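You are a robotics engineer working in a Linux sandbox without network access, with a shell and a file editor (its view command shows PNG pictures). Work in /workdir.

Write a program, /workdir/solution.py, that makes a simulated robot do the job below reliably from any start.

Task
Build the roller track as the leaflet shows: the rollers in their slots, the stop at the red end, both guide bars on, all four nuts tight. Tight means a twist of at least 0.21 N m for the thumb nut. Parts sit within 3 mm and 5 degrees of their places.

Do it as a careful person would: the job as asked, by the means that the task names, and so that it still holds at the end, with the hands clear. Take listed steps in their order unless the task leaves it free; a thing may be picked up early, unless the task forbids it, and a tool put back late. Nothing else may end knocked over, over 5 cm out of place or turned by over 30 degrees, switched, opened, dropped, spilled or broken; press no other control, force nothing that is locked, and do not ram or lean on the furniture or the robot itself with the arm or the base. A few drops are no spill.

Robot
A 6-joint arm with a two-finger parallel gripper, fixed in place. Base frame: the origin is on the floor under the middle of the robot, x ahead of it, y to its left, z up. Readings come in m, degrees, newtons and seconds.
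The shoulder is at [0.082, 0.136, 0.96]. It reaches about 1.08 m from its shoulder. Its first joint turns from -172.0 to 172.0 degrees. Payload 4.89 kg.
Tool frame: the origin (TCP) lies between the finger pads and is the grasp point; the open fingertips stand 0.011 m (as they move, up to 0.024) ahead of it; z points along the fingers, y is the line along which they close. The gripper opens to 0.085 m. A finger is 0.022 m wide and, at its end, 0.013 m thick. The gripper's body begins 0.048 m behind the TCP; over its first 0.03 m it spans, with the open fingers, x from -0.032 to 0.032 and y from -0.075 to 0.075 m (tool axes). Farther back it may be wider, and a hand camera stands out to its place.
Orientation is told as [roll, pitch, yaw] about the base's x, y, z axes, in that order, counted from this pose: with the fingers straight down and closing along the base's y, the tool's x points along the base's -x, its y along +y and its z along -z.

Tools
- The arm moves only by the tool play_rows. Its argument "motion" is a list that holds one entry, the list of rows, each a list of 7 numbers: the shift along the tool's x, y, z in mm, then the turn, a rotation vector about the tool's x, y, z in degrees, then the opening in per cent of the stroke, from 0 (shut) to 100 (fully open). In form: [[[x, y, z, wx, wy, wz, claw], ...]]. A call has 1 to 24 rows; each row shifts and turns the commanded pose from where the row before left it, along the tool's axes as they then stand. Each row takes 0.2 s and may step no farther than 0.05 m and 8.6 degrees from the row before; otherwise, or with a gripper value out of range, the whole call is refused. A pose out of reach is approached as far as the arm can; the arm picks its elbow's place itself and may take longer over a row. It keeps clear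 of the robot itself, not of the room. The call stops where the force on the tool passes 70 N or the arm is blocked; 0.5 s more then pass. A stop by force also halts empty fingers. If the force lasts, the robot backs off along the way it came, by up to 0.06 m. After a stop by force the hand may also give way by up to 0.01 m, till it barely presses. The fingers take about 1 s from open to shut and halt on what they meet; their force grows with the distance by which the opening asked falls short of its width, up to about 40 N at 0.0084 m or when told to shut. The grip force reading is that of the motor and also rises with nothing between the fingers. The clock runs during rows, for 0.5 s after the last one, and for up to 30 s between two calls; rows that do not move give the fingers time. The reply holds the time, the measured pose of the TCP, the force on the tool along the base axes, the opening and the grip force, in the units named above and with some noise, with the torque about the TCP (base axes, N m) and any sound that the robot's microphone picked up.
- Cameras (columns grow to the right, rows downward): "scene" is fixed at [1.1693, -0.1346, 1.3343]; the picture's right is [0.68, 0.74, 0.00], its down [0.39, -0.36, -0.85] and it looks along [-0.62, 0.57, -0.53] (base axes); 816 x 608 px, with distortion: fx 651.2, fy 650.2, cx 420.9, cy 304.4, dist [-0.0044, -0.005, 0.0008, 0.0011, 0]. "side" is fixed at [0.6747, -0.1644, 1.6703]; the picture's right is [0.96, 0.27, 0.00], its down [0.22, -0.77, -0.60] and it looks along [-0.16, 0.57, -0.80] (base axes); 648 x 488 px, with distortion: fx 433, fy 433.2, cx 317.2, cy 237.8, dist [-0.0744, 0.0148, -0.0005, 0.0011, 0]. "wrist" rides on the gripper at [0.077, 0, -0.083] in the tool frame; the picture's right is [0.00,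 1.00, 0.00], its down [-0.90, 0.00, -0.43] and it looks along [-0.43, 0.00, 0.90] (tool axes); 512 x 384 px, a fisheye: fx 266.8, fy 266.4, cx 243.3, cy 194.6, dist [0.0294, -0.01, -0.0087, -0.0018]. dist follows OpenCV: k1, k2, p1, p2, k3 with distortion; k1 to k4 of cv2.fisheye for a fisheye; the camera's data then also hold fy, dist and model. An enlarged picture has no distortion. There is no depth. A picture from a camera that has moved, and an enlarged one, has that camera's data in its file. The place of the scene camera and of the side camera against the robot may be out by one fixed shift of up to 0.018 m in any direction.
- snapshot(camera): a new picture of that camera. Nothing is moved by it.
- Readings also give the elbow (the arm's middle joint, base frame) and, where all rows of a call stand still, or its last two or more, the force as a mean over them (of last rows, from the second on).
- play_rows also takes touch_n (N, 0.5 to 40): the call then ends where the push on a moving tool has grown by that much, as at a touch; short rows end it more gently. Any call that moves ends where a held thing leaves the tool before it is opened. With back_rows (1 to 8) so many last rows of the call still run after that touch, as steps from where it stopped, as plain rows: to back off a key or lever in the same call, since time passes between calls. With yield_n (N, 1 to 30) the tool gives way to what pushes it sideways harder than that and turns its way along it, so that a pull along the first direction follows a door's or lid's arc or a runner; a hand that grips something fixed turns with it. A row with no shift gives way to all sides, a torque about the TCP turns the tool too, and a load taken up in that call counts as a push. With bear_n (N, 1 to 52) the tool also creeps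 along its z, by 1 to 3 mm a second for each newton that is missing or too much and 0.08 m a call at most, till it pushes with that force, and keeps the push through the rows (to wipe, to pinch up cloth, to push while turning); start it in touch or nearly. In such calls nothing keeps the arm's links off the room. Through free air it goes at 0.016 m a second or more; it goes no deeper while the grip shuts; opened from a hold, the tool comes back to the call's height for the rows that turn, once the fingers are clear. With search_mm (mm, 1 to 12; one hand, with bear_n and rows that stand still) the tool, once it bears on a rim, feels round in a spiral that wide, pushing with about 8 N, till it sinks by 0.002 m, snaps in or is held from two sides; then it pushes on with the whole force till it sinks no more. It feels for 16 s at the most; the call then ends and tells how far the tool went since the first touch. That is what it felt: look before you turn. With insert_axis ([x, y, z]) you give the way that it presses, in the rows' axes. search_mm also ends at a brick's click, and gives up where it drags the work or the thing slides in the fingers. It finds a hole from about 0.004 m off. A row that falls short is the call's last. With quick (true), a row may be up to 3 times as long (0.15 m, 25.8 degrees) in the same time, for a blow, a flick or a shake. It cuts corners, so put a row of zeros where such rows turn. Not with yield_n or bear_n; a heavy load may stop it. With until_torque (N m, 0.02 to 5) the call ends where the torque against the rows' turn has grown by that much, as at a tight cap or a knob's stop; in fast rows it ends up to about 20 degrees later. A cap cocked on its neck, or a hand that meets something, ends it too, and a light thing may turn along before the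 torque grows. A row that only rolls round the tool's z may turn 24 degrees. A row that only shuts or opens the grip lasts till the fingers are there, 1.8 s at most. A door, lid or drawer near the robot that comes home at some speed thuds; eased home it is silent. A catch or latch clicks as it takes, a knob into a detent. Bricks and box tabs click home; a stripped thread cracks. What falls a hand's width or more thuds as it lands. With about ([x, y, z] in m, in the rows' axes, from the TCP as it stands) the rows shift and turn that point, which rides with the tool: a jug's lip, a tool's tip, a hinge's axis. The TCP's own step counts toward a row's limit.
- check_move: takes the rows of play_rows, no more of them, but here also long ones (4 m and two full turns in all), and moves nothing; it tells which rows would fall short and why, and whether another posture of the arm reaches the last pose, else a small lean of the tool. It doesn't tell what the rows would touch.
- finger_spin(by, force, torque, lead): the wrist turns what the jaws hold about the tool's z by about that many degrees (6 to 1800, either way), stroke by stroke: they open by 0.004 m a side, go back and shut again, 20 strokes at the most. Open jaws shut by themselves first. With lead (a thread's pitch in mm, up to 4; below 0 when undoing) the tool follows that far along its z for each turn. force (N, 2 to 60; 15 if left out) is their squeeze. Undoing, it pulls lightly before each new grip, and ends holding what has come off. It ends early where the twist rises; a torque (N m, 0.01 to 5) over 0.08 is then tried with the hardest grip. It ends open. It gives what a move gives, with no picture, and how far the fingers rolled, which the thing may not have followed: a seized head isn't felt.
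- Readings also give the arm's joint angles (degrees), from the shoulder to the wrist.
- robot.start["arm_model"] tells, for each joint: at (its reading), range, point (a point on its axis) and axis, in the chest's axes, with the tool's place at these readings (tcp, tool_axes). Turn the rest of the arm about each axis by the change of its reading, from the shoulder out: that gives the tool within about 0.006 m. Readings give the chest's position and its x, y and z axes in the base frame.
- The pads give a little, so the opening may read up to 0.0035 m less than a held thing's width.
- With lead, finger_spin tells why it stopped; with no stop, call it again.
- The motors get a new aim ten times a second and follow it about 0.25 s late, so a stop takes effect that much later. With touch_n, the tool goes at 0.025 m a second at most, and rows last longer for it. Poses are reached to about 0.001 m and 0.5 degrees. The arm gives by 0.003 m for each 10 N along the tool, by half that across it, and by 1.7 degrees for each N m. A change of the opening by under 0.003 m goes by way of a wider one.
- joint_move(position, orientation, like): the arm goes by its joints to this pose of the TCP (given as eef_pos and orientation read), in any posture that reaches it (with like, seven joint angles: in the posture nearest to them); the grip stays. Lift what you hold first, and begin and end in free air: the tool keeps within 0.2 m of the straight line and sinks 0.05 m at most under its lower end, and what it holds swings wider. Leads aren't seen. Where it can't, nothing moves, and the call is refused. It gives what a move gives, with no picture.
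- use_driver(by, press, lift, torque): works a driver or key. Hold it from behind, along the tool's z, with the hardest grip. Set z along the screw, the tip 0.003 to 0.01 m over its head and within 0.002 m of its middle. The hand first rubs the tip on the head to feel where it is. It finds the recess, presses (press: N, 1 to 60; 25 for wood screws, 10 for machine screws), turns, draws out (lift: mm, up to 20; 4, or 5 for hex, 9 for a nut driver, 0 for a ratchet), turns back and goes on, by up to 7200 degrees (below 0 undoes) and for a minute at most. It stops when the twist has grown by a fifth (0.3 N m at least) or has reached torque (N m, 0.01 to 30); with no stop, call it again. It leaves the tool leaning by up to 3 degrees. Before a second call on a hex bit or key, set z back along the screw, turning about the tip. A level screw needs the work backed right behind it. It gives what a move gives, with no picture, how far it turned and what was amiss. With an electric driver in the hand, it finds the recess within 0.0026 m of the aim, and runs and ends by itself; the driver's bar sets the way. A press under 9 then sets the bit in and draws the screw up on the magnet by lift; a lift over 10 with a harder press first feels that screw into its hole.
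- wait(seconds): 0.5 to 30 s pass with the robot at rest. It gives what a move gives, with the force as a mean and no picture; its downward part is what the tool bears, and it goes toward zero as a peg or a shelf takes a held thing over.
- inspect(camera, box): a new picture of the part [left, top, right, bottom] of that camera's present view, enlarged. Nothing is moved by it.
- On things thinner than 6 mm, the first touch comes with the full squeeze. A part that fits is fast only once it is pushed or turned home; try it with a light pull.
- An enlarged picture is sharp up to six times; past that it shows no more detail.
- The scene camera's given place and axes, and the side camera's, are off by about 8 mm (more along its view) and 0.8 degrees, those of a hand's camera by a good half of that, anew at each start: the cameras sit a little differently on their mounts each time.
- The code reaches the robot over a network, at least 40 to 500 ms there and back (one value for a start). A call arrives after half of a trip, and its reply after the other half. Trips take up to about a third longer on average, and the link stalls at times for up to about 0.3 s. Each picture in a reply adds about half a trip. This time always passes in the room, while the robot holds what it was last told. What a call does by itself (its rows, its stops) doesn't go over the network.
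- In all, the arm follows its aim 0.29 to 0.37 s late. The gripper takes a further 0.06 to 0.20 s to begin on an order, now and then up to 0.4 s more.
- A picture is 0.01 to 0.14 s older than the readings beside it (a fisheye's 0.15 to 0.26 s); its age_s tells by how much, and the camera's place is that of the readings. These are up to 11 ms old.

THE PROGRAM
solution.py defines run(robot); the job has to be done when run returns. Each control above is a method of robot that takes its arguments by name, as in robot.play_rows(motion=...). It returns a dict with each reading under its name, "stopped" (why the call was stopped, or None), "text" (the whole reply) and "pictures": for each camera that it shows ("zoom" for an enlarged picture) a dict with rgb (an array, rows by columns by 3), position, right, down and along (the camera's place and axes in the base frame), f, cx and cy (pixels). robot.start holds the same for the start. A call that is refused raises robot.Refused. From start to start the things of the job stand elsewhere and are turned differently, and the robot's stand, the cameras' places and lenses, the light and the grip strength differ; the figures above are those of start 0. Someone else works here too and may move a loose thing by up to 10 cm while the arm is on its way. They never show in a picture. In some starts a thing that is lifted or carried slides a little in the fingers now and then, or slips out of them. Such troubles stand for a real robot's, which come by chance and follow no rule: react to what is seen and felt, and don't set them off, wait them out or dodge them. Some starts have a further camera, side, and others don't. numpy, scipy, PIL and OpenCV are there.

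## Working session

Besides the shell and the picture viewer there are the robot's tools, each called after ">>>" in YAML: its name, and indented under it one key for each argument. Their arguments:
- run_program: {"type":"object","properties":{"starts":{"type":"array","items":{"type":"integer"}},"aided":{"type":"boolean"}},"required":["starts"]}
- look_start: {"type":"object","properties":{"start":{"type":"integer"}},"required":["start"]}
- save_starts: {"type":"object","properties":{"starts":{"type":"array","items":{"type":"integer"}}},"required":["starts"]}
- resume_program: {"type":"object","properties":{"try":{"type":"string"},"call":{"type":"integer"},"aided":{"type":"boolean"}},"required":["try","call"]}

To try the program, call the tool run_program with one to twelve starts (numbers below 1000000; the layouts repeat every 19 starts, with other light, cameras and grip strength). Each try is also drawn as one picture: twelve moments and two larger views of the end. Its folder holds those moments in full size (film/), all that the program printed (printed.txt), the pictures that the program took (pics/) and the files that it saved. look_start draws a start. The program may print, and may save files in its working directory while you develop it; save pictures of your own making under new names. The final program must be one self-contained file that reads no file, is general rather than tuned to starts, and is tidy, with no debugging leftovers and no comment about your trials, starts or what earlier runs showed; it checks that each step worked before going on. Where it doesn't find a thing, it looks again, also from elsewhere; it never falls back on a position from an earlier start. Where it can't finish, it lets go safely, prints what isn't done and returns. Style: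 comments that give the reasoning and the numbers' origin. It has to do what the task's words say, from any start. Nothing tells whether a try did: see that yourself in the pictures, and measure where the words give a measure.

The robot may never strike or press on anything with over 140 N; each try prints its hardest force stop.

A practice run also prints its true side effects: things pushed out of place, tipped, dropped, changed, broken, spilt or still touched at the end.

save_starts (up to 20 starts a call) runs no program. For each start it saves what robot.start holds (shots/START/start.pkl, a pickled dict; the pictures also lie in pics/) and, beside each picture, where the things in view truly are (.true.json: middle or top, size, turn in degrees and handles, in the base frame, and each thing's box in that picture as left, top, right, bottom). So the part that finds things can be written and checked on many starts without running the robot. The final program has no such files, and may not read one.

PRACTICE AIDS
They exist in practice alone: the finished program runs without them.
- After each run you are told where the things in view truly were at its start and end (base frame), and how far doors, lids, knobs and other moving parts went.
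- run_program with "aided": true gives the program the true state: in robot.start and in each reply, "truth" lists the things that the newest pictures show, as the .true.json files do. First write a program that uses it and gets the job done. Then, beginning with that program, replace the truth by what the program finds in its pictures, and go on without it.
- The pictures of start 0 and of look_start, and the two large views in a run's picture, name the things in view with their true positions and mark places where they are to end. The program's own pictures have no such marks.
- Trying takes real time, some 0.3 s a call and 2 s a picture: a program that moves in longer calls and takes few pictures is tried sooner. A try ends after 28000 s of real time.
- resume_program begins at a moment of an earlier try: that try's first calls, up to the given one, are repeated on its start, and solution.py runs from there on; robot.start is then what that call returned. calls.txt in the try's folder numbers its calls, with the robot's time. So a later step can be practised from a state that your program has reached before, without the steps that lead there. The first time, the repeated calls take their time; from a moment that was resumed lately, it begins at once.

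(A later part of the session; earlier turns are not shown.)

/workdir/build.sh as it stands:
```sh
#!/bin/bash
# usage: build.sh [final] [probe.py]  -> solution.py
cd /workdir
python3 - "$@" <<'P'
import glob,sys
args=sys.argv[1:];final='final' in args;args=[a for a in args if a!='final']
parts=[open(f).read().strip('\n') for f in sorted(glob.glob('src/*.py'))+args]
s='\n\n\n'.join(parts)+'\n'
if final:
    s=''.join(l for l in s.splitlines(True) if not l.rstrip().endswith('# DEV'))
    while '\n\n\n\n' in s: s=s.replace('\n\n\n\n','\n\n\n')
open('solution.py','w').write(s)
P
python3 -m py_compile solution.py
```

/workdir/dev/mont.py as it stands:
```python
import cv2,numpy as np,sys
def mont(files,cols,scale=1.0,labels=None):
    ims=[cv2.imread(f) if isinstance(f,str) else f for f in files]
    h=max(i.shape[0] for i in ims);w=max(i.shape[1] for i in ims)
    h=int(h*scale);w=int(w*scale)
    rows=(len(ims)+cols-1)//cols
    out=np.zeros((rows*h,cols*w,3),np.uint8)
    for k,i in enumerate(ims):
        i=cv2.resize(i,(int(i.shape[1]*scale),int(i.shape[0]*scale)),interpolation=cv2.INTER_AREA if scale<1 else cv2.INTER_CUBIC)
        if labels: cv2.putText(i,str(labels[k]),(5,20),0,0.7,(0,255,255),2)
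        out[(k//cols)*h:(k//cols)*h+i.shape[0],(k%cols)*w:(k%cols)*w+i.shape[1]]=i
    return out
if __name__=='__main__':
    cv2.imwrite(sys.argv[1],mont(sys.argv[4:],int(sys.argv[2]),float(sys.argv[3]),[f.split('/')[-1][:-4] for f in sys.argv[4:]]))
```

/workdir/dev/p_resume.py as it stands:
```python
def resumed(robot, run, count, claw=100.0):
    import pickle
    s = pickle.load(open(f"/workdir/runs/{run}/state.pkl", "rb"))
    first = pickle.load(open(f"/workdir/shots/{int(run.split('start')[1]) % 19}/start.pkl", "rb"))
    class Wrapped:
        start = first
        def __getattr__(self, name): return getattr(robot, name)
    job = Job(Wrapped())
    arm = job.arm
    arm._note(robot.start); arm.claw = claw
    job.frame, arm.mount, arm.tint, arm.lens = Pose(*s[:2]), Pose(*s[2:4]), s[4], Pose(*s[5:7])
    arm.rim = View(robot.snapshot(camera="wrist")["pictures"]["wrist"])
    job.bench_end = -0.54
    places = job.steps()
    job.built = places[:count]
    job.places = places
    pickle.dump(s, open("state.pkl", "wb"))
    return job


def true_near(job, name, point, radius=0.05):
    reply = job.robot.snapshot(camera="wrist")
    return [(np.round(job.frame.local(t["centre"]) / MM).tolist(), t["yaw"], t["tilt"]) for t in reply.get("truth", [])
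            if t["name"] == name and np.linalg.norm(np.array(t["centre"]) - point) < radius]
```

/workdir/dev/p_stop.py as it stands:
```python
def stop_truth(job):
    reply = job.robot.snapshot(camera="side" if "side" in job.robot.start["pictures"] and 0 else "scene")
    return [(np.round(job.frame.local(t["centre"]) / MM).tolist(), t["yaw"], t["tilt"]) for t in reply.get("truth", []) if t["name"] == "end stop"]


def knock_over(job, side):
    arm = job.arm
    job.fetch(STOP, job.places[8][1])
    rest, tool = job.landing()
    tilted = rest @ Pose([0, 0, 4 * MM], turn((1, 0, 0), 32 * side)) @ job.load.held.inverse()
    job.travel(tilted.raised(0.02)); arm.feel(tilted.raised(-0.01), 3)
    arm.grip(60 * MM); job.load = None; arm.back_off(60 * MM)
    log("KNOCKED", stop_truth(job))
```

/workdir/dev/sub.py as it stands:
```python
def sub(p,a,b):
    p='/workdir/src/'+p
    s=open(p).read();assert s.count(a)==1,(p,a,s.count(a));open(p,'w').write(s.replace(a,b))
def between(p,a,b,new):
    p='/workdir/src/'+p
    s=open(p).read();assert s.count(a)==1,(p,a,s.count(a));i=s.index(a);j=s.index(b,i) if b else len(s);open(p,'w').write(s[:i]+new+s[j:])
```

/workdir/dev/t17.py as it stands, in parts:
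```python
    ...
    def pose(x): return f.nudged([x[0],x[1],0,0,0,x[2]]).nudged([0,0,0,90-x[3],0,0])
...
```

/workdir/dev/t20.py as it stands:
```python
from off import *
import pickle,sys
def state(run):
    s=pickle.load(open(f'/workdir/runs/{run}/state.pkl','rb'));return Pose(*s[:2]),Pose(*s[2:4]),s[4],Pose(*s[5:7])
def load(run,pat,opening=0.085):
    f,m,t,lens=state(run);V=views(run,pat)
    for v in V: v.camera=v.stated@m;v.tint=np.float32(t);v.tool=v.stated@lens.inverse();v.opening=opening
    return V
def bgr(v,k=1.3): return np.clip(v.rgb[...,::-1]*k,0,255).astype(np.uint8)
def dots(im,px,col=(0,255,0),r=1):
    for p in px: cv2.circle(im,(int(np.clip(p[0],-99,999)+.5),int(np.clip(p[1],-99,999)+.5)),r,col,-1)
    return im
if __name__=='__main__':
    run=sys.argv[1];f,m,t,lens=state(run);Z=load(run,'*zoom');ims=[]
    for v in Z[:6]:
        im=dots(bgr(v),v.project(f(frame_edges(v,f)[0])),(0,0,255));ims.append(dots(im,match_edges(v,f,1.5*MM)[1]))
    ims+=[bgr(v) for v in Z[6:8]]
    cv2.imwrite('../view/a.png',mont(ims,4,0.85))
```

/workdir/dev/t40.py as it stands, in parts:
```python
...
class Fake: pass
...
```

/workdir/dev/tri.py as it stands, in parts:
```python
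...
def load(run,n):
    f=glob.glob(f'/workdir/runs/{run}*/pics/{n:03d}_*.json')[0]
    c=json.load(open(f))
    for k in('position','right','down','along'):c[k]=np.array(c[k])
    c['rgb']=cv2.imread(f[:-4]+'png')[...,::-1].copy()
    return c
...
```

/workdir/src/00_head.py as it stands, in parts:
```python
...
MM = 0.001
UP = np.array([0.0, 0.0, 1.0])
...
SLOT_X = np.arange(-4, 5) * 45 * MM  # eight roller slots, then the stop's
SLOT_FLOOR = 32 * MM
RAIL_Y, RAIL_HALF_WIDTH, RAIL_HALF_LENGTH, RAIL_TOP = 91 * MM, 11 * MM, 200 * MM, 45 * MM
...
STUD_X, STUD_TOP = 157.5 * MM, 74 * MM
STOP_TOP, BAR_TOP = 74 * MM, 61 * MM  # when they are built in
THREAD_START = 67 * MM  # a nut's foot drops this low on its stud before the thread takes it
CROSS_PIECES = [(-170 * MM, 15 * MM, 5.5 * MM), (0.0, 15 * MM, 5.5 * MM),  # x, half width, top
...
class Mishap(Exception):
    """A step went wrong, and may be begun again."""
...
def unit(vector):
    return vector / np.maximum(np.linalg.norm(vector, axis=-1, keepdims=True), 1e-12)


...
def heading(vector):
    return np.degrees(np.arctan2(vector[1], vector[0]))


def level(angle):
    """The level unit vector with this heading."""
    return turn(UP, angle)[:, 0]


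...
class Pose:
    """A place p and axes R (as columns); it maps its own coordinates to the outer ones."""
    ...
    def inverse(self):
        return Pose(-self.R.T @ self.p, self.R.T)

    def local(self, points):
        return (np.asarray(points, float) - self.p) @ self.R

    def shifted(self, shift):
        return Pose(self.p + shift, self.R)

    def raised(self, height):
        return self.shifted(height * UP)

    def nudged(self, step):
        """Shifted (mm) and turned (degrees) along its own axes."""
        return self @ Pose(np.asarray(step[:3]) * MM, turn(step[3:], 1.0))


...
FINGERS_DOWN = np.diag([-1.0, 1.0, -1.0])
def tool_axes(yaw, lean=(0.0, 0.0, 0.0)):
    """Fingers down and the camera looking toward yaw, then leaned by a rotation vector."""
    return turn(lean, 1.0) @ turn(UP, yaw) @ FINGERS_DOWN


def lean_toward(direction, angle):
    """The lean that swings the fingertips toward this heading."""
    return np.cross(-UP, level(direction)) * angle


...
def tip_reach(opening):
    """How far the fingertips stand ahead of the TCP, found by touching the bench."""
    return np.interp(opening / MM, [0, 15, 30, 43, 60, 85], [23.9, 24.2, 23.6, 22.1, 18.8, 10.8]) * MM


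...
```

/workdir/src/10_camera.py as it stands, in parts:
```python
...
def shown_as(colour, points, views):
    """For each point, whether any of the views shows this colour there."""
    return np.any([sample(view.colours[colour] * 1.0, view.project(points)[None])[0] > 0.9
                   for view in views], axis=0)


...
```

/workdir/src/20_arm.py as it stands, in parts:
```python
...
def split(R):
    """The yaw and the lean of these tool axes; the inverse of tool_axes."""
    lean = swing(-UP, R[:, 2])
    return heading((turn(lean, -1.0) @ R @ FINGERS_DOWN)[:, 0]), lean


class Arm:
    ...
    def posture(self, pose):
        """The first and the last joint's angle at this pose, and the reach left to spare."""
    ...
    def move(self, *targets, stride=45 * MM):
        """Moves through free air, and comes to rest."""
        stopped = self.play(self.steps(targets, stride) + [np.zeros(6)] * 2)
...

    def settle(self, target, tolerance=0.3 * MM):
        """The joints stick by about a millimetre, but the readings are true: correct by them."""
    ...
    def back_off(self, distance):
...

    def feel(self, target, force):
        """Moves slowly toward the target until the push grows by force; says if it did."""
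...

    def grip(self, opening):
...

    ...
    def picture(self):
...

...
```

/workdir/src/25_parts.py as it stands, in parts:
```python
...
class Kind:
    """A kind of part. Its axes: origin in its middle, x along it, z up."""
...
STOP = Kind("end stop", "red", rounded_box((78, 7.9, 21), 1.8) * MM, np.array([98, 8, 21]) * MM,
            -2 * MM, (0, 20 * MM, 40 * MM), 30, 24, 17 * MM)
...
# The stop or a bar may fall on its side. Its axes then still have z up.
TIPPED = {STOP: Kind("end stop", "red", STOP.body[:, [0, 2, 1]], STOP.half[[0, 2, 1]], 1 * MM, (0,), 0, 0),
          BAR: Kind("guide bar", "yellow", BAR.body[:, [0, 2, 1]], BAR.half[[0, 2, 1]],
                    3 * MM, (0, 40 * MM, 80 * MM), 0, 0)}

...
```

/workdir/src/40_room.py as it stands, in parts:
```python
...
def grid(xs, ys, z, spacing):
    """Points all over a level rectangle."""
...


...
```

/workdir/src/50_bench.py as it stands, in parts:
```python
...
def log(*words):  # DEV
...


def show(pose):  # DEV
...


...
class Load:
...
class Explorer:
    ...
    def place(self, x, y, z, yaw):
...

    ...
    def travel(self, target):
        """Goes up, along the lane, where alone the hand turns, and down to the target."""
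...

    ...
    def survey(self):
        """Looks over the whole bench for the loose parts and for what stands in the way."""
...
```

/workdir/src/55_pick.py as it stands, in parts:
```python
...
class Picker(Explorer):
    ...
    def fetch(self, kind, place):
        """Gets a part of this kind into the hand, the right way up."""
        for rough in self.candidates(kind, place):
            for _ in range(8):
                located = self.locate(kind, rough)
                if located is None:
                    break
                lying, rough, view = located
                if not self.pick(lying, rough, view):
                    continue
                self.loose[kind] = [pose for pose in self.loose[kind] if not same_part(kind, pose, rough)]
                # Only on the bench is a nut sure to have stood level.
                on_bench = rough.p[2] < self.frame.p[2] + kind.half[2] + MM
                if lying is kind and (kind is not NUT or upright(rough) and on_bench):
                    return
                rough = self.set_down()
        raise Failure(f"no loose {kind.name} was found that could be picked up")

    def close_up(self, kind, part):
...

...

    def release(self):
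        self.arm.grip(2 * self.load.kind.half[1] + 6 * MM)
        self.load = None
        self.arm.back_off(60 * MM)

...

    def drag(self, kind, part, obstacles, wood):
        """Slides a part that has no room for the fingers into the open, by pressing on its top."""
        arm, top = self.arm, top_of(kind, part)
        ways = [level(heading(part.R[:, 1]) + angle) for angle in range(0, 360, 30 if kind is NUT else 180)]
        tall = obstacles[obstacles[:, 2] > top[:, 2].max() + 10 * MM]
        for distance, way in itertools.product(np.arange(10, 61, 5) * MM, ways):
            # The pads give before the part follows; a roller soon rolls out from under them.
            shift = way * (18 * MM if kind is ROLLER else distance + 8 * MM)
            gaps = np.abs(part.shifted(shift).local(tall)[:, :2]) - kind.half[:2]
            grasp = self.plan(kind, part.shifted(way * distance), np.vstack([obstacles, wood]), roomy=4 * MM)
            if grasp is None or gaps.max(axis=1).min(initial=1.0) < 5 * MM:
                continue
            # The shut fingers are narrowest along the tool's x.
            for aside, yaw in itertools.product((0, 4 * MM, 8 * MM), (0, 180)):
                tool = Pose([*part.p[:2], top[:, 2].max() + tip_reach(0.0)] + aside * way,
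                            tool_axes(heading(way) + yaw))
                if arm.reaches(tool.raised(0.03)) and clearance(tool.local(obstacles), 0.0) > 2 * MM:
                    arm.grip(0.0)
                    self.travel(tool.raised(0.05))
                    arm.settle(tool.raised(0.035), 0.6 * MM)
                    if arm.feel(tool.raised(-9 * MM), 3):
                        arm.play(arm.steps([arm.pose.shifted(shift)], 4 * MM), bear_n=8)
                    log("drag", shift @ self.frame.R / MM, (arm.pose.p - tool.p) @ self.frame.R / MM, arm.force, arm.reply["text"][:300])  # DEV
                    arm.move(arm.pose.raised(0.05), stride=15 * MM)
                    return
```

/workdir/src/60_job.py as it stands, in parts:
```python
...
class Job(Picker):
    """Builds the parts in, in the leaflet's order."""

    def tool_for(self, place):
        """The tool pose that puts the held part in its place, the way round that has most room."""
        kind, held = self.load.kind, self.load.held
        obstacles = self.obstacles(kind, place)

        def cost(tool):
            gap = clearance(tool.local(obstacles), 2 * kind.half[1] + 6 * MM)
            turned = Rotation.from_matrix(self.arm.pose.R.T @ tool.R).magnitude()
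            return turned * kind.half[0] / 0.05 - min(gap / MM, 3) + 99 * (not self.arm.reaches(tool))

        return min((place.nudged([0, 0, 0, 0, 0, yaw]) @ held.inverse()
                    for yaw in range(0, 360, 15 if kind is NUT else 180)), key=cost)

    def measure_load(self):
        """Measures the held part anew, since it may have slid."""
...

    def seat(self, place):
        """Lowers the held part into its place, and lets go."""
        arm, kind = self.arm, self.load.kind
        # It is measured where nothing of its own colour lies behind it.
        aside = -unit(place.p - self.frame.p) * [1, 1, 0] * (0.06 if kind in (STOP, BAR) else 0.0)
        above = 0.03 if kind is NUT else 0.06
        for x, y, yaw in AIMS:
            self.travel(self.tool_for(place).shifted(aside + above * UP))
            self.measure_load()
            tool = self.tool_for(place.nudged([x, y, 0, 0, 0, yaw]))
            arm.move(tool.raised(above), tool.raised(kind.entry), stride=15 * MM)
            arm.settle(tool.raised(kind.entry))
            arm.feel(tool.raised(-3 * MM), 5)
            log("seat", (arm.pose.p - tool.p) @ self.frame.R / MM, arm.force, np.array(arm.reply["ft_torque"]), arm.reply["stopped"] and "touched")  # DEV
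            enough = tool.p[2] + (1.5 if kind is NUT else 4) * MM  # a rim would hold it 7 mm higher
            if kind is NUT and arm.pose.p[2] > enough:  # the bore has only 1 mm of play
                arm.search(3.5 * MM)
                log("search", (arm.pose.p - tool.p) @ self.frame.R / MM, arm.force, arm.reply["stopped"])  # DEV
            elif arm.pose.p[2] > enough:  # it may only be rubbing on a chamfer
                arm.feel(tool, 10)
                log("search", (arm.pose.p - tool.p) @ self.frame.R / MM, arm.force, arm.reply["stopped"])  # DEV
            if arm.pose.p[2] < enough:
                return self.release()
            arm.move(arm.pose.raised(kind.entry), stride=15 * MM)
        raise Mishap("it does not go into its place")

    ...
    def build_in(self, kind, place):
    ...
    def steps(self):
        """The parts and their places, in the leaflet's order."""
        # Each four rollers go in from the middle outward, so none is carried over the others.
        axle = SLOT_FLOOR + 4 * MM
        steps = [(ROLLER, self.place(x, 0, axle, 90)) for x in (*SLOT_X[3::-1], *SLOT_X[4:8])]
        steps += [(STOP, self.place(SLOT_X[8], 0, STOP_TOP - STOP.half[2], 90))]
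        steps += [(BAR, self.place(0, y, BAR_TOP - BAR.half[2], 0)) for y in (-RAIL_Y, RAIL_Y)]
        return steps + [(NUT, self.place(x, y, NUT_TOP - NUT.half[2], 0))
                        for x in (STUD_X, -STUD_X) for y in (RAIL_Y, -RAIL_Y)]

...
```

View /workdir/view/a.png

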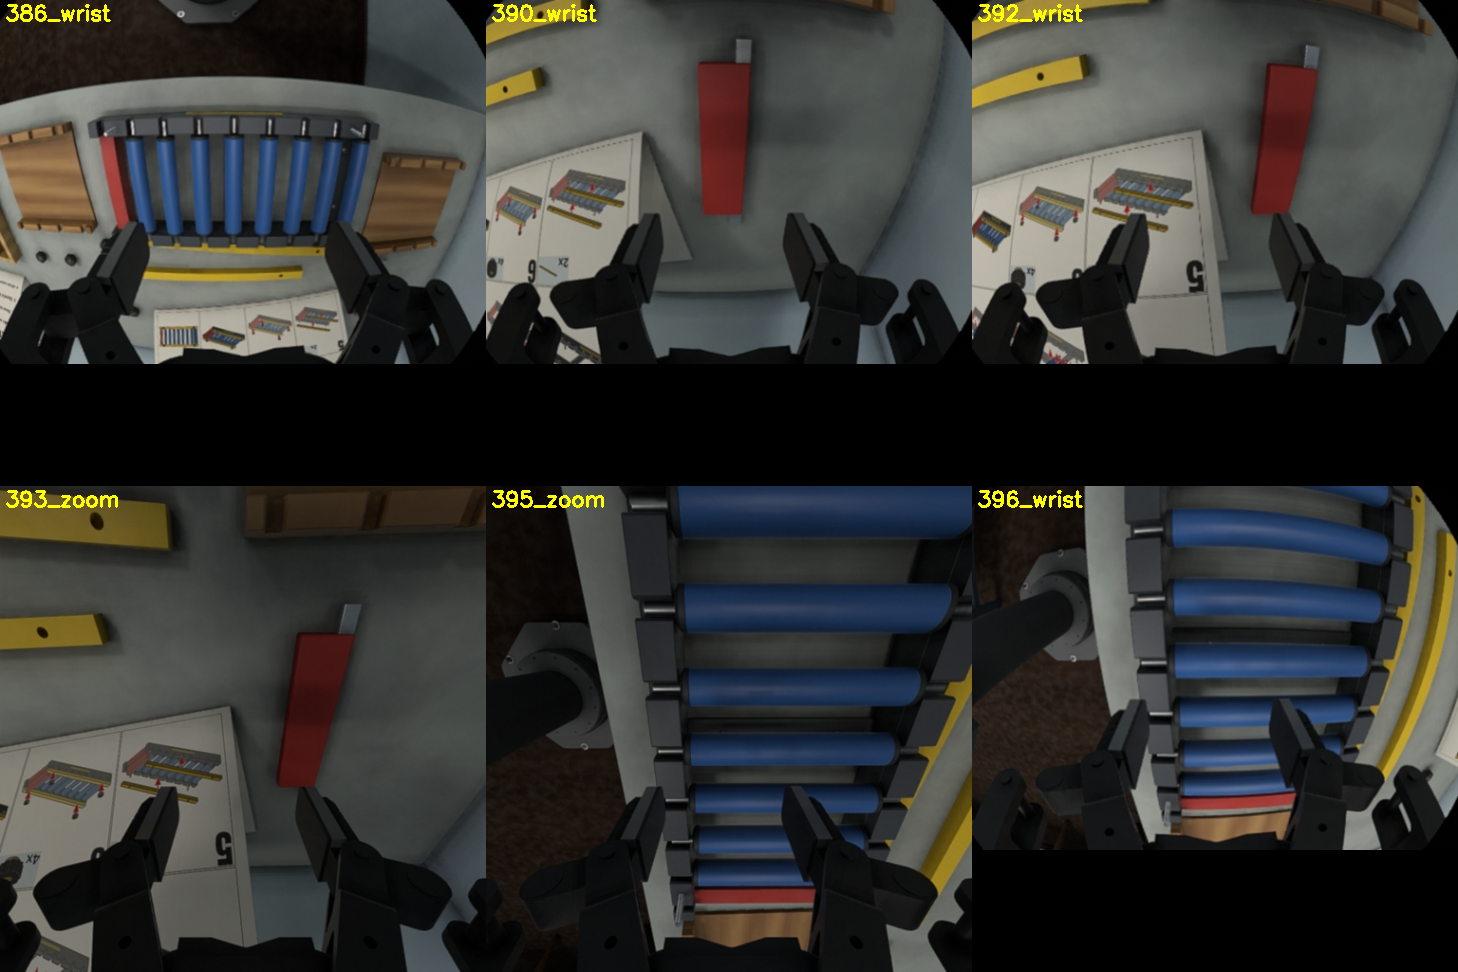

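```bash
cd /workdir/dev && cat > t45.py <<'P'
from t40 import *
runs={}
for d in sorted(glob.glob('../runs/0[2-3]*_start*')):
    import os
    if os.path.exists(d+'/state.pkl'): runs[int(d.split('start')[1])%19]=d.split('/')[-1]
for k,run in sorted(runs.items()):
    r=Fake();r.start=pickle.load(open(f"/workdir/shots/{k}/start.pkl","rb"));job=Job(r);job.frame=state(run)[0];arm=job.arm;o=[]
    for side in (1,-1):
        flat=job.place(15*MM*side,-0.071,0.0565,-45*side if side>0 else 225)
        d=flat.R[:,0];n=job.frame.R@unit(np.array([-side,-1,0.]))
        for flip in (0,180):
            R=tool_axes(heading(d)+flip,lean_toward(heading(-n),75))
            tool=Pose(flat.p+0.06*d+4.7*MM*UP-0.024*R[:,2],R)
            f,l,s=arm.posture(tool);w=tool([0,0,-arm.hand_length])-arm.shoulder
            j5=np.degrees(np.arccos(R[:,2]@level(f+90)))
            o.append('%4.0f %4.0f r%.2f j5 %3.0f'%(f,l,np.hypot(*w[:2]),j5))
    print(k,np.round(job.frame.p[:2],2),' | '.join(o))
print(arm.shoulder,arm.hand_length,arm.wrist_link,arm.sideways,r.start['arm_model']['range'])
P
python3 t45.py
```

```text
0 [0.46 0.44]   49  107 r0.34 j5 137 |   49  -73 r0.34 j5 137 |    2 -170 r0.31 j5  15 |    2   10 r0.31 j5  15
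1 [0.53 0.44]   40  102 r0.36 j5 129 |   40  -78 r0.36 j5 129 |    2 -173 r0.38 j5  15 |    2    7 r0.38 j5  15
2 [0.46 0.44]   49  107 r0.33 j5 137 |   49  -73 r0.33 j5 137 |    2 -172 r0.31 j5  15 |    2    8 r0.31 j5  15
3 [0.49 0.48]   48  106 r0.38 j5 136 |   48  -74 r0.38 j5 136 |    8 -151 r0.36 j5  17 |    8   29 r0.36 j5  17
4 [0.42 0.48]   58  113 r0.36 j5 145 |   58  -67 r0.36 j5 145 |   10 -145 r0.30 j5  18 |   10   35 r0.30 j5  18
5 [0.35 0.34]   62  116 r0.22 j5 148 |   62  -64 r0.22 j5 148 |  -17  131 r0.17 j5  22 |  -17  -49 r0.17 j5  22
6 [0.39 0.37]   53  109 r0.25 j5 141 |   53  -71 r0.25 j5 141 |  -10  145 r0.22 j5  18 |  -10  -35 r0.22 j5  18
7 [0.35 0.48]   69  124 r0.36 j5 154 |   69  -56 r0.36 j5 154 |   17 -130 r0.25 j5  23 |   17   50 r0.25 j5  23
8 [0.39 0.37]   53  109 r0.25 j5 141 |   53  -71 r0.25 j5 141 |  -10  147 r0.22 j5  18 |  -10  -33 r0.22 j5  18
9 [0.53 0.44]   40  102 r0.36 j5 129 |   40  -78 r0.36 j5 129 |    2 -173 r0.37 j5  15 |    2    7 r0.37 j5  15
10 [0.42 0.34]   43  104 r0.22 j5 132 |   43  -76 r0.22 j5 132 |  -21  125 r0.24 j5  25 |  -21  -55 r0.24 j5  25
11 [0.28 0.41]   78  142 r0.30 j5 161 |   78  -38 r0.30 j5 161 |   18 -128 r0.15 j5  24 |   18   52 r0.15 j5  24
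12 [0.53 0.44]   41  102 r0.36 j5 129 |   41  -78 r0.36 j5 129 |    2 -173 r0.38 j5  15 |    2    7 r0.38 j5  15
13 [0.49 0.48]   49  106 r0.38 j5 136 |   49  -74 r0.38 j5 136 |    8 -151 r0.36 j5  17 |    8   29 r0.36 j5  17
14 [0.46 0.37]   38  102 r0.27 j5 127 |   38  -78 r0.27 j5 127 |  -13  138 r0.28 j5  20 |  -13  -42 r0.28 j5  20
15 [0.31 0.37]   69  125 r0.25 j5 155 |   69  -55 r0.25 j5 155 |   -1  178 r0.15 j5  15 |   -1   -2 r0.15 j5  15
16 [0.42 0.34]   43  104 r0.22 j5 132 |   43  -76 r0.22 j5 132 |  -21  124 r0.24 j5  25 |  -21  -56 r0.24 j5  25
17 [0.35 0.41]   63  117 r0.28 j5 150 |   63  -63 r0.28 j5 150 |    3 -169 r0.20 j5  15 |    3   11 r0.20 j5  15
18 [0.46 0.44]   49  107 r0.34 j5 137 |   49  -73 r0.34 j5 137 |    2 -171 r0.31 j5  15 |    2    9 r0.31 j5  15
[0.06   0.     0.9599] 0.242073 0.10004233038957511 0.13396839000000002 [[-170.0, 170.0], [-95.0, 112.0], [0.0, 0.0], [2.0, 164.0], [-66.0, 273.0], [-170.0, 170.0], [-175.0, 175.0]]
```

```bash
cd /workdir && python3 - <<'P'
import sys;sys.path.insert(0,'dev')
from sub import *
sub('25_parts.py','''TIPPED = {STOP: Kind("end stop", "red", STOP.body[:, [0, 2, 1]], STOP.half[[0, 2, 1]], 1 * MM, (0,), 0, 0),
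''','''TIPPED = {STOP: Kind("end stop", "red", STOP.body[:, [0, 2, 1]], STOP.half[[0, 2, 1]],
                     -3 * MM, STOP.grips, 30, 0),
''')
sub('55_pick.py','rough = self.set_down()\n','''if lying is TIPPED[STOP]:
                    self.take_by_top()
                rough = self.set_down()
''')
sub('55_pick.py','''    def drag(self,''','''    def top_side(self):
        """On which side (y) the flat stop in the hand has its top; its tabs are on the other.

        Its end is held over a roller, whose blue shows beside the tab.
        """
        held = self.load.held
        tool = self.tool_for(self.place(0, 0, RAIL_TOP + 25 * MM, 0))
        end = np.sign(held.R[0, 0]) * 88 * MM  # the middle of the tab under the camera
        eye, tab = self.frame.local([(tool @ self.arm.lens).p, (tool @ held)([end, 0, 0])])
        behind = tab[0] + (tab[0] - eye[0]) * (tab[2] - AXLE) / (eye[2] - tab[2])
        self.travel(tool.shifted(min(SLOT_X[:8] - behind, key=abs) * self.frame.R[:, 0]))
        self.measure_load()
        view = self.close_up(STOP, None)
        tabs = [grid((end - 4 * MM, end + 4 * MM), (y - 3 * MM, y + 3 * MM), 0, MM) for y in (-0.015, 0.015)]
        blue = [shown_as("blue", (view.tool @ self.load.held)(tab), [view]).mean() for tab in tabs]
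        log("tabs", blue)  # DEV
        if abs(blue[1] - blue[0]) < 0.4:
            raise Mishap("its tabs do not show")
        return np.sign(blue[1] - blue[0])

    def take_by_top(self):
        """Changes the hold on the flat stop to one from its top edge, so that it can be stood up.

        On the bench no finger gets under it. So it is laid aslant on the rollers with one end out
        over the front rail, and that end is taken with the hand nearly level.
        """
        arm, top, origin = self.arm, self.top_side(), self.load.origin
        flat = self.place(15 * MM, -70 * MM, ROLLER_TOP + STOP.half[1], -45)  # two rollers' ends bear it
        tool = flat.nudged([0, 0, 0, 0, 0, 180 * (top > 0)]) @ self.load.held.inverse()
        self.travel(tool.raised(0.02))
        arm.settle(tool.raised(0.01))
        arm.feel(tool.raised(-2 * MM), 2)
        self.release()
        # The fingers slope by 15 degrees to keep the knuckles off the bench. As they shut they
        # lift the stop's top edge to that slope, which puts their tips 5 mm over its middle.
        opening, R = 46 * MM, tool_axes(heading(flat.R[:, 0]), lean_toward(heading(flat.R[:, 1]), 75))
        tool = Pose(flat([62 * MM, 0, 5 * MM]) - tip_reach(2 * STOP.half[1]) * R[:, 2], R)
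        ready = tool.nudged([0, 0, -45, 0, 0, 0])
        high = Pose(ready.raised(0.12).p, tool_axes(heading(flat.R[:, 0])))
        arm.grip(opening)
        self.travel(high)
        try:
            arm.move(ready.raised(0.12), ready, stride=25 * MM)
            if self.take(STOP, tool, opening):
                origin = origin.raised(STOP.half[2] - STOP.half[1])
                self.load = Load(STOP, Pose([-62 * MM, 0, tip_reach(arm.width)], FINGERS_DOWN), origin)
            else:
                arm.grip(opening)
                arm.back_off(45 * MM)
        finally:  # no other move may begin with the hand level
            arm.move(arm.pose.raised(0.12), high, stride=25 * MM)
        if self.load is None:
            raise Mishap("it could not be taken by its top")

    def drag(self,''')
# tool_for and measure_load move to Picker
s=open('src/60_job.py').read()
i=s.index('    def tool_for(');j=s.index('    def seat(')
block=s[i:j];open('src/60_job.py','w').write(s[:i]+s[j:])
sub('55_pick.py','    def release(self):',block+'    def release(self):')
sub('60_job.py','''        axle = SLOT_FLOOR + 4 * MM
''','')
sub('60_job.py','self.place(x, 0, axle, 90)','self.place(x, 0, AXLE, 90)')
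sub('00_head.py','''STOP_TOP, BAR_TOP = 74 * MM, 61 * MM  # when they are built in
''','''AXLE, ROLLER_TOP, STOP_TOP, BAR_TOP = 36 * MM, 48.5 * MM, 74 * MM, 61 * MM  # heights when built in
''')
P
cat > dev/p_stop1.py <<'P'
def run(robot):
    job = resumed(robot, "037_start102", 8, claw=36); arm = job.arm
    down = job.set_down
    def set_down():
        log("before set down", stop_truth(job), arm.width / MM); job.close_up(STOP, None); r = down(); log("after", stop_truth(job)); return r
    take = job.take
    def take2(kind, tool, opening):
        if tool.R[2, 2] > -0.5: log("side", stop_truth(job), arm.reply["joint angles"]); arm.picture()
        r = take(kind, tool, opening)
        if tool.R[2, 2] > -0.5: log("side took", r, arm.width / MM, arm.force, stop_truth(job)); arm.picture()
        return r
    job.set_down, job.take = set_down, take2
    job.survey()
    for side in (1, -1):
        knock_over(job, side)
        job.survey()
    job.build_in(*job.places[8])
P
./build.sh dev/p_resume.py dev/p_stop.py dev/p_stop1.py
```

```text
(no output)
```

>>> resume_program:
  try: "037_start102"
  call: 290
  aided: true

```text
start 102: the program crashed; ended at 773 s after 129 calls; force stops 0; side effects: track stop is still touched; picture: runs/039_start102/film.png
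truly, at the start (base frame, m): track roller middle [0.081, 0.816, 0.766], turned -45.0 degrees; track roller middle [0.121, 0.776, 0.766], turned -45.0 degrees; track roller middle [0.16, 0.736, 0.766], turned -45.0 degrees; track roller middle [0.2, 0.697, 0.766], turned -45.0 degrees; track roller middle [0.54, 0.286, 0.766], turned -43.0 degrees; track roller middle [0.581, 0.248, 0.766], turned -43.0 degrees; track roller middle [0.622, 0.209, 0.766], turned -43.0 degrees; track roller middle [0.663, 0.171, 0.766], turned -43.0 degrees; end stop middle [0.291, 0.943, 0.761], turned -59.0 degrees; guide bar middle [0.538, 0.574, 0.748], turned -44.0 degrees; guide bar middle [0.441, 0.566, 0.748], turned -49.0 degrees; thumb nut middle [0.614, 0.405, 0.749], turned -136.0 degrees; thumb nut middle [0.727, 0.365, 0.749], turned 14.0 degrees; thumb nut middle [0.758, 0.556, 0.749], turned -149.0 degrees; thumb nut middle [0.797, 0.304, 0.749], turned -1.0 degrees; roller holder middle [0.601, 0.229, 0.755], turned -43.0 degrees
truly, at the end (base frame, m): track roller middle [0.222, 0.604, 0.776], turned -45.0 degrees; track roller middle [0.254, 0.573, 0.776], turned -45.0 degrees; track roller middle [0.286, 0.541, 0.776], turned -45.0 degrees; track roller middle [0.317, 0.509, 0.776], turned -45.0 degrees; track roller middle [0.349, 0.476, 0.776], turned -45.0 degrees; track roller middle [0.382, 0.446, 0.776], turned -45.0 degrees; track roller middle [0.415, 0.414, 0.776], turned -45.0 degrees; track roller middle [0.444, 0.382, 0.776], turned -45.0 degrees; end stop middle [0.597, 0.536, 0.84], turned -135.0 degrees; guide bar middle [0.538, 0.574, 0.748], turned -44.0 degrees; guide bar middle [0.441, 0.566, 0.748], turned -49.0 degrees; thumb nut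 middle [0.614, 0.405, 0.749], turned -136.0 degrees; thumb nut middle [0.727, 0.365, 0.749], turned 14.0 degrees; thumb nut middle [0.758, 0.556, 0.749], turned -149.0 degrees; thumb nut middle [0.797, 0.304, 0.749], turned -1.0 degrees; leaflet middle [0.599, 0.786, 0.873], turned -35.0 degrees
Traceback (most recent call last):
  File "solution.py", line 1863, in run
    knock_over(job, side)
    ~~~~~~~~~~^^^^^^^^^^^
  File "solution.py", line 1844, in knock_over
    job.travel(tilted.raised(0.02)); arm.feel(tilted.raised(-0.01), 3)
    ~~~~~~~~~~^^^^^^^^^^^^^^^^^^^^^
  File "solution.py", line 1134, in travel
    self.arm.move(start, *way, end, target)
    ~~~~~~~~~~~~~^^^^^^^^^^^^^^^^^^^^^^^^^^
  File "solution.py", line 375, in move
    raise Mishap(stopped or "a move fell short")
<run_path>.Mishap: a move fell short
```

```bash
cd /workdir && sed -e 's/  */ /g' runs/039_start102/log.txt | cut -c1-150 | grep -v "trial"
```

```text
survey [0, 1, 2, 4] end -0.54 [-37.5 361.7 133.5] [64.0 0.0 9.9]
locate end stop True [-368.3 297.7 21.0] [0.0 0.0 76.3] [-370.0 288.1 21.0] [0.0 0.0 76.4]
near [-370.1 288.3 20.9] [-0.0 0.1 76.3] grasp [-23.0 0.0 20.9] [-180.0 15.0 -180.0] 28.0
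take: miss [-0.54 -1.16 -0.35] [-0.2 -0.6 0. ] None
lifted [-16.9 0.0 25.6] [-180.0 -14.8 -180.0] 15.9 22.9 [-0.07 -0.1 -1.35]
KNOCKED [([-310.0, 283.0, 8.0], 134.0, 90)]
survey [0, 1, 2, 4] end -0.54 [-38.1 362.7 133.5] [64.0 0.0 9.6]
locate end stop False [-309.0 278.7 21.0] [0.0 0.0 88.4] [-309.1 282.9 8.0] [0.0 0.0 88.7]
near [-309.3 283.3 8.0] [-0.0 -0.2 88.7] grasp [-21.3 0.0 16.9] [180.0 5.0 180.0] 54.0
take: miss [-0.2 -0.43 -1.26] [ 1. -0.3 0.2] None
lifted [-19.5 -0.0 18.3] [180.0 -4.9 180.0] 42.4 22.5 [ 0.2 0. -1.37]
in hand [-19.0 0.1 17.5] [179.8 -4.6 180.0] 42.4
tabs [np.float64(1.0), np.float64(0.0)]
side [([15.0, -71.0, 56.0], 26.0, 90)] [75.8, 56.8, 0.0, 137.3, 236.4, 159.7, 135.9]
take: miss [ 0.15 0.2 -0.59] [-0.5 0.7 1. ] None
side took True 16.0 [ 0.32 -0.17 -0.2 ] [([18.0, -68.0, 61.0], 180.0, 76)]
before set down [([-32.0, -117.0, 172.0], -180.0, 2)] 16.0
SET DOWN [14.8 256.4 21.0] [0.0 0.0 180.0] [76.8 256.4 45.2] [180.0 0.0 -0.0]
after [([139.0, 257.0, 21.0], 45.0, 0)]
locate end stop True [131.1 256.5 21.0] [0.0 0.0 -179.8] [138.0 256.7 21.0] [0.0 0.0 -179.9]
near [138.1 256.5 21.2] [-0.0 -0.2 -179.8] grasp [0.0 0.0 21.7] [180.0 0.0 180.0] 28.0
take: miss [-0.48 -0.08 -0.1 ] [-0.9 -0.1 0.2] None
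lifted [0.1 -0.0 21.8] [-180.0 0.2 -180.0] 16.0 22.9 [-0.32 -0.27 -1.13]
```

```bash
cd /workdir && ls runs/039_start102/pics/*.png | tail -14 | xargs -n1 basename | tr '\n' ' '; python3 dev/mont.py view/a.png 4 0.6 $(ls runs/039_start102/pics/*.png | tail -12 | head -8); cd dev; cat > t45.py <<'P'
from t40 import *
import os
runs={}
for d in sorted(glob.glob('../runs/0[2-3]*_start*')):
    if os.path.exists(d+'/state.pkl'): runs[int(d.split('start')[1])%19]=d.split('/')[-1]
J=[]
for k,run in sorted(runs.items()):
    r=Fake();r.start=pickle.load(open(f"/workdir/shots/{k}/start.pkl","rb"));job=Job(r);job.frame=state(run)[0];J.append(job)
for xc in (15,60):
  for ang in (-45,-40,-35):
    o=[]
    for job in J:
        arm=job.arm;flat=job.place(xc*MM,-0.07,0.0565,ang)
        R=tool_axes(heading(flat.R[:,0]),lean_toward(heading(flat.R[:,1]),75))
        tool=Pose(flat([62*MM,0,5*MM])-0.069*R[:,2],R)
        f,l,s=arm.posture(tool);w=tool([0,0,-arm.hand_length])-arm.shoulder
        o.append((l,np.hypot(*w[:2]),np.degrees(np.arccos(R[:,2]@level(f+90))),arm.span-s))
    o=np.array(o);print(xc,ang,o.min(0),o.max(0))
P
python3 t45.py
```

```text
410_zoom.png 411_zoom.png 425_scene.png 426_wrist.png 430_scene.png 431_wrist.png 433_scene.png 434_zoom.png 441_scene.png 444_wrist.png 447_wrist.png 450_wrist.png 452_wrist.png 455_zoom.png 15 -45 [104.6366   0.2145 133.3209   0.1968] [169.69     0.367  164.7652   0.3445]
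15 -40 [100.593    0.1895 124.4529   0.1971] [147.2101   0.3438 162.3211   0.3292]
15 -35 [ 97.1081   0.1663 114.7881   0.197 ] [132.6064   0.3225 158.4057   0.3139]
60 -45 [100.9973   0.1838 125.4483   0.1971] [144.0856   0.3465 161.6935   0.3311]
60 -40 [ 97.4894   0.1574 115.9405   0.1973] [133.8758   0.325  158.8637   0.3157]
60 -35 [ 94.3375   0.1317 105.7621   0.1972] [125.4619   0.3059 155.21     0.3013]
```

View /workdir/view/a.png

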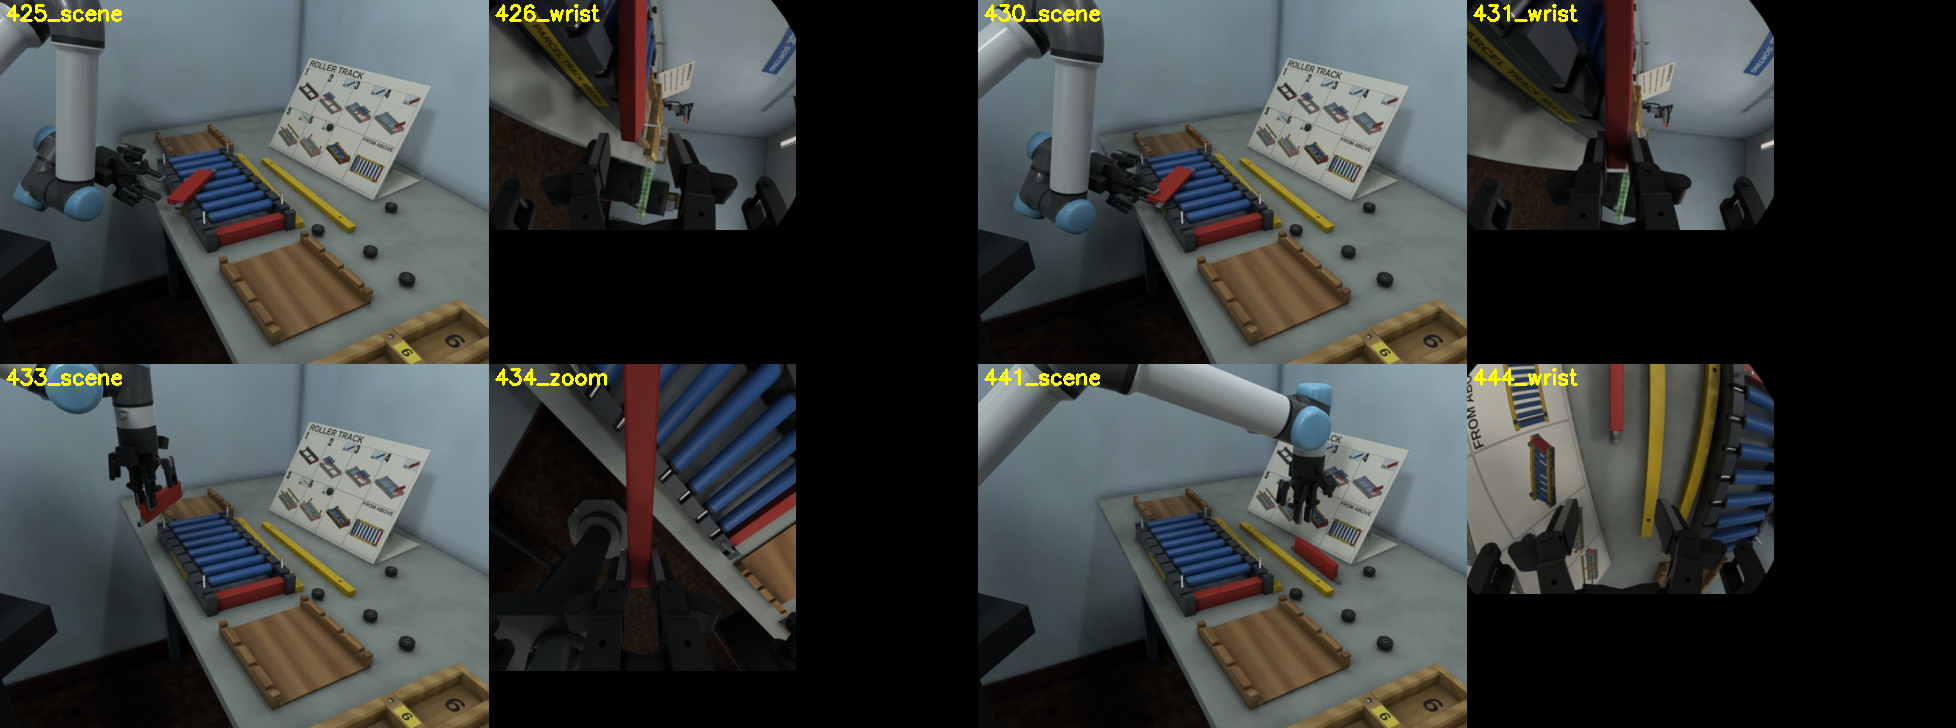

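```bash
cd /workdir && python3 - <<'P'
import sys;sys.path.insert(0,'dev')
from sub import *
sub('55_pick.py','Pose([-62 * MM, 0, tip_reach(arm.width)]','Pose([62 * MM, 0, tip_reach(arm.width)]')
sub('55_pick.py','self.place(15 * MM, -70 * MM,','self.place(60 * MM, -70 * MM,')
sub('55_pick.py','high = Pose(ready.raised(0.12).p, tool_axes(heading(flat.R[:, 0])))','high = Pose(self.frame([0.1, -0.04, 0.17]), tool_axes(heading(flat.R[:, 0])))')
sub('55_pick.py','arm.move(ready.raised(0.12), ready, stride=25 * MM)','arm.move(ready.raised(0.09), ready, stride=25 * MM)')
sub('55_pick.py','arm.move(arm.pose.raised(0.12), high, stride=25 * MM)','arm.move(arm.pose.raised(0.08), high, stride=25 * MM)')
P
cat > dev/p_dry.py <<'P'
def run(robot):
    import pickle, glob
    here = [d for d in glob.glob("/workdir/runs/037_start*") if np.allclose(json_pos(d), robot.start["pictures"]["scene"]["position"], atol=1e-3)][0]
    job = resumed(robot, here.split("/")[-1], 0); arm = job.arm
    arm.move(arm.pose.raised(0.03))
    for xc in (60, 15):
        flat = job.place(xc * MM, -70 * MM, ROLLER_TOP + STOP.half[1], -45)
        opening, R = 46 * MM, tool_axes(heading(flat.R[:, 0]), lean_toward(heading(flat.R[:, 1]), 75))
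        tool = Pose(flat([62 * MM, 0, 5 * MM]) - tip_reach(2 * STOP.half[1]) * R[:, 2], R)
        ready = tool.nudged([0, 0, -45, 0, 0, 0])
        high = Pose(job.frame([0.1, -0.04, 0.17]), tool_axes(heading(flat.R[:, 0])))
        arm.grip(opening); job.travel(high)
        try:
            arm.move(ready.raised(0.09), ready, stride=25 * MM)
            log(xc, "ready", show(ready.inverse() @ arm.pose), arm.reply["joint angles"], arm.force)
            job.take(STOP, tool, opening)
            log(xc, "tool", show(tool.inverse() @ arm.pose), arm.force)
            arm.move(arm.pose.raised(0.08), high, stride=25 * MM)
        except Mishap as m:
            log(xc, "MISHAP", m, show(ready.inverse() @ arm.pose), arm.reply["joint angles"])
            arm.move(arm.pose.raised(0.08), high, stride=25 * MM)


def json_pos(d):
    import json
    return json.load(open(d + "/pics/000_scene.json"))["position"]
P
./build.sh dev/p_resume.py dev/p_dry.py
```

```text
(no output)
```

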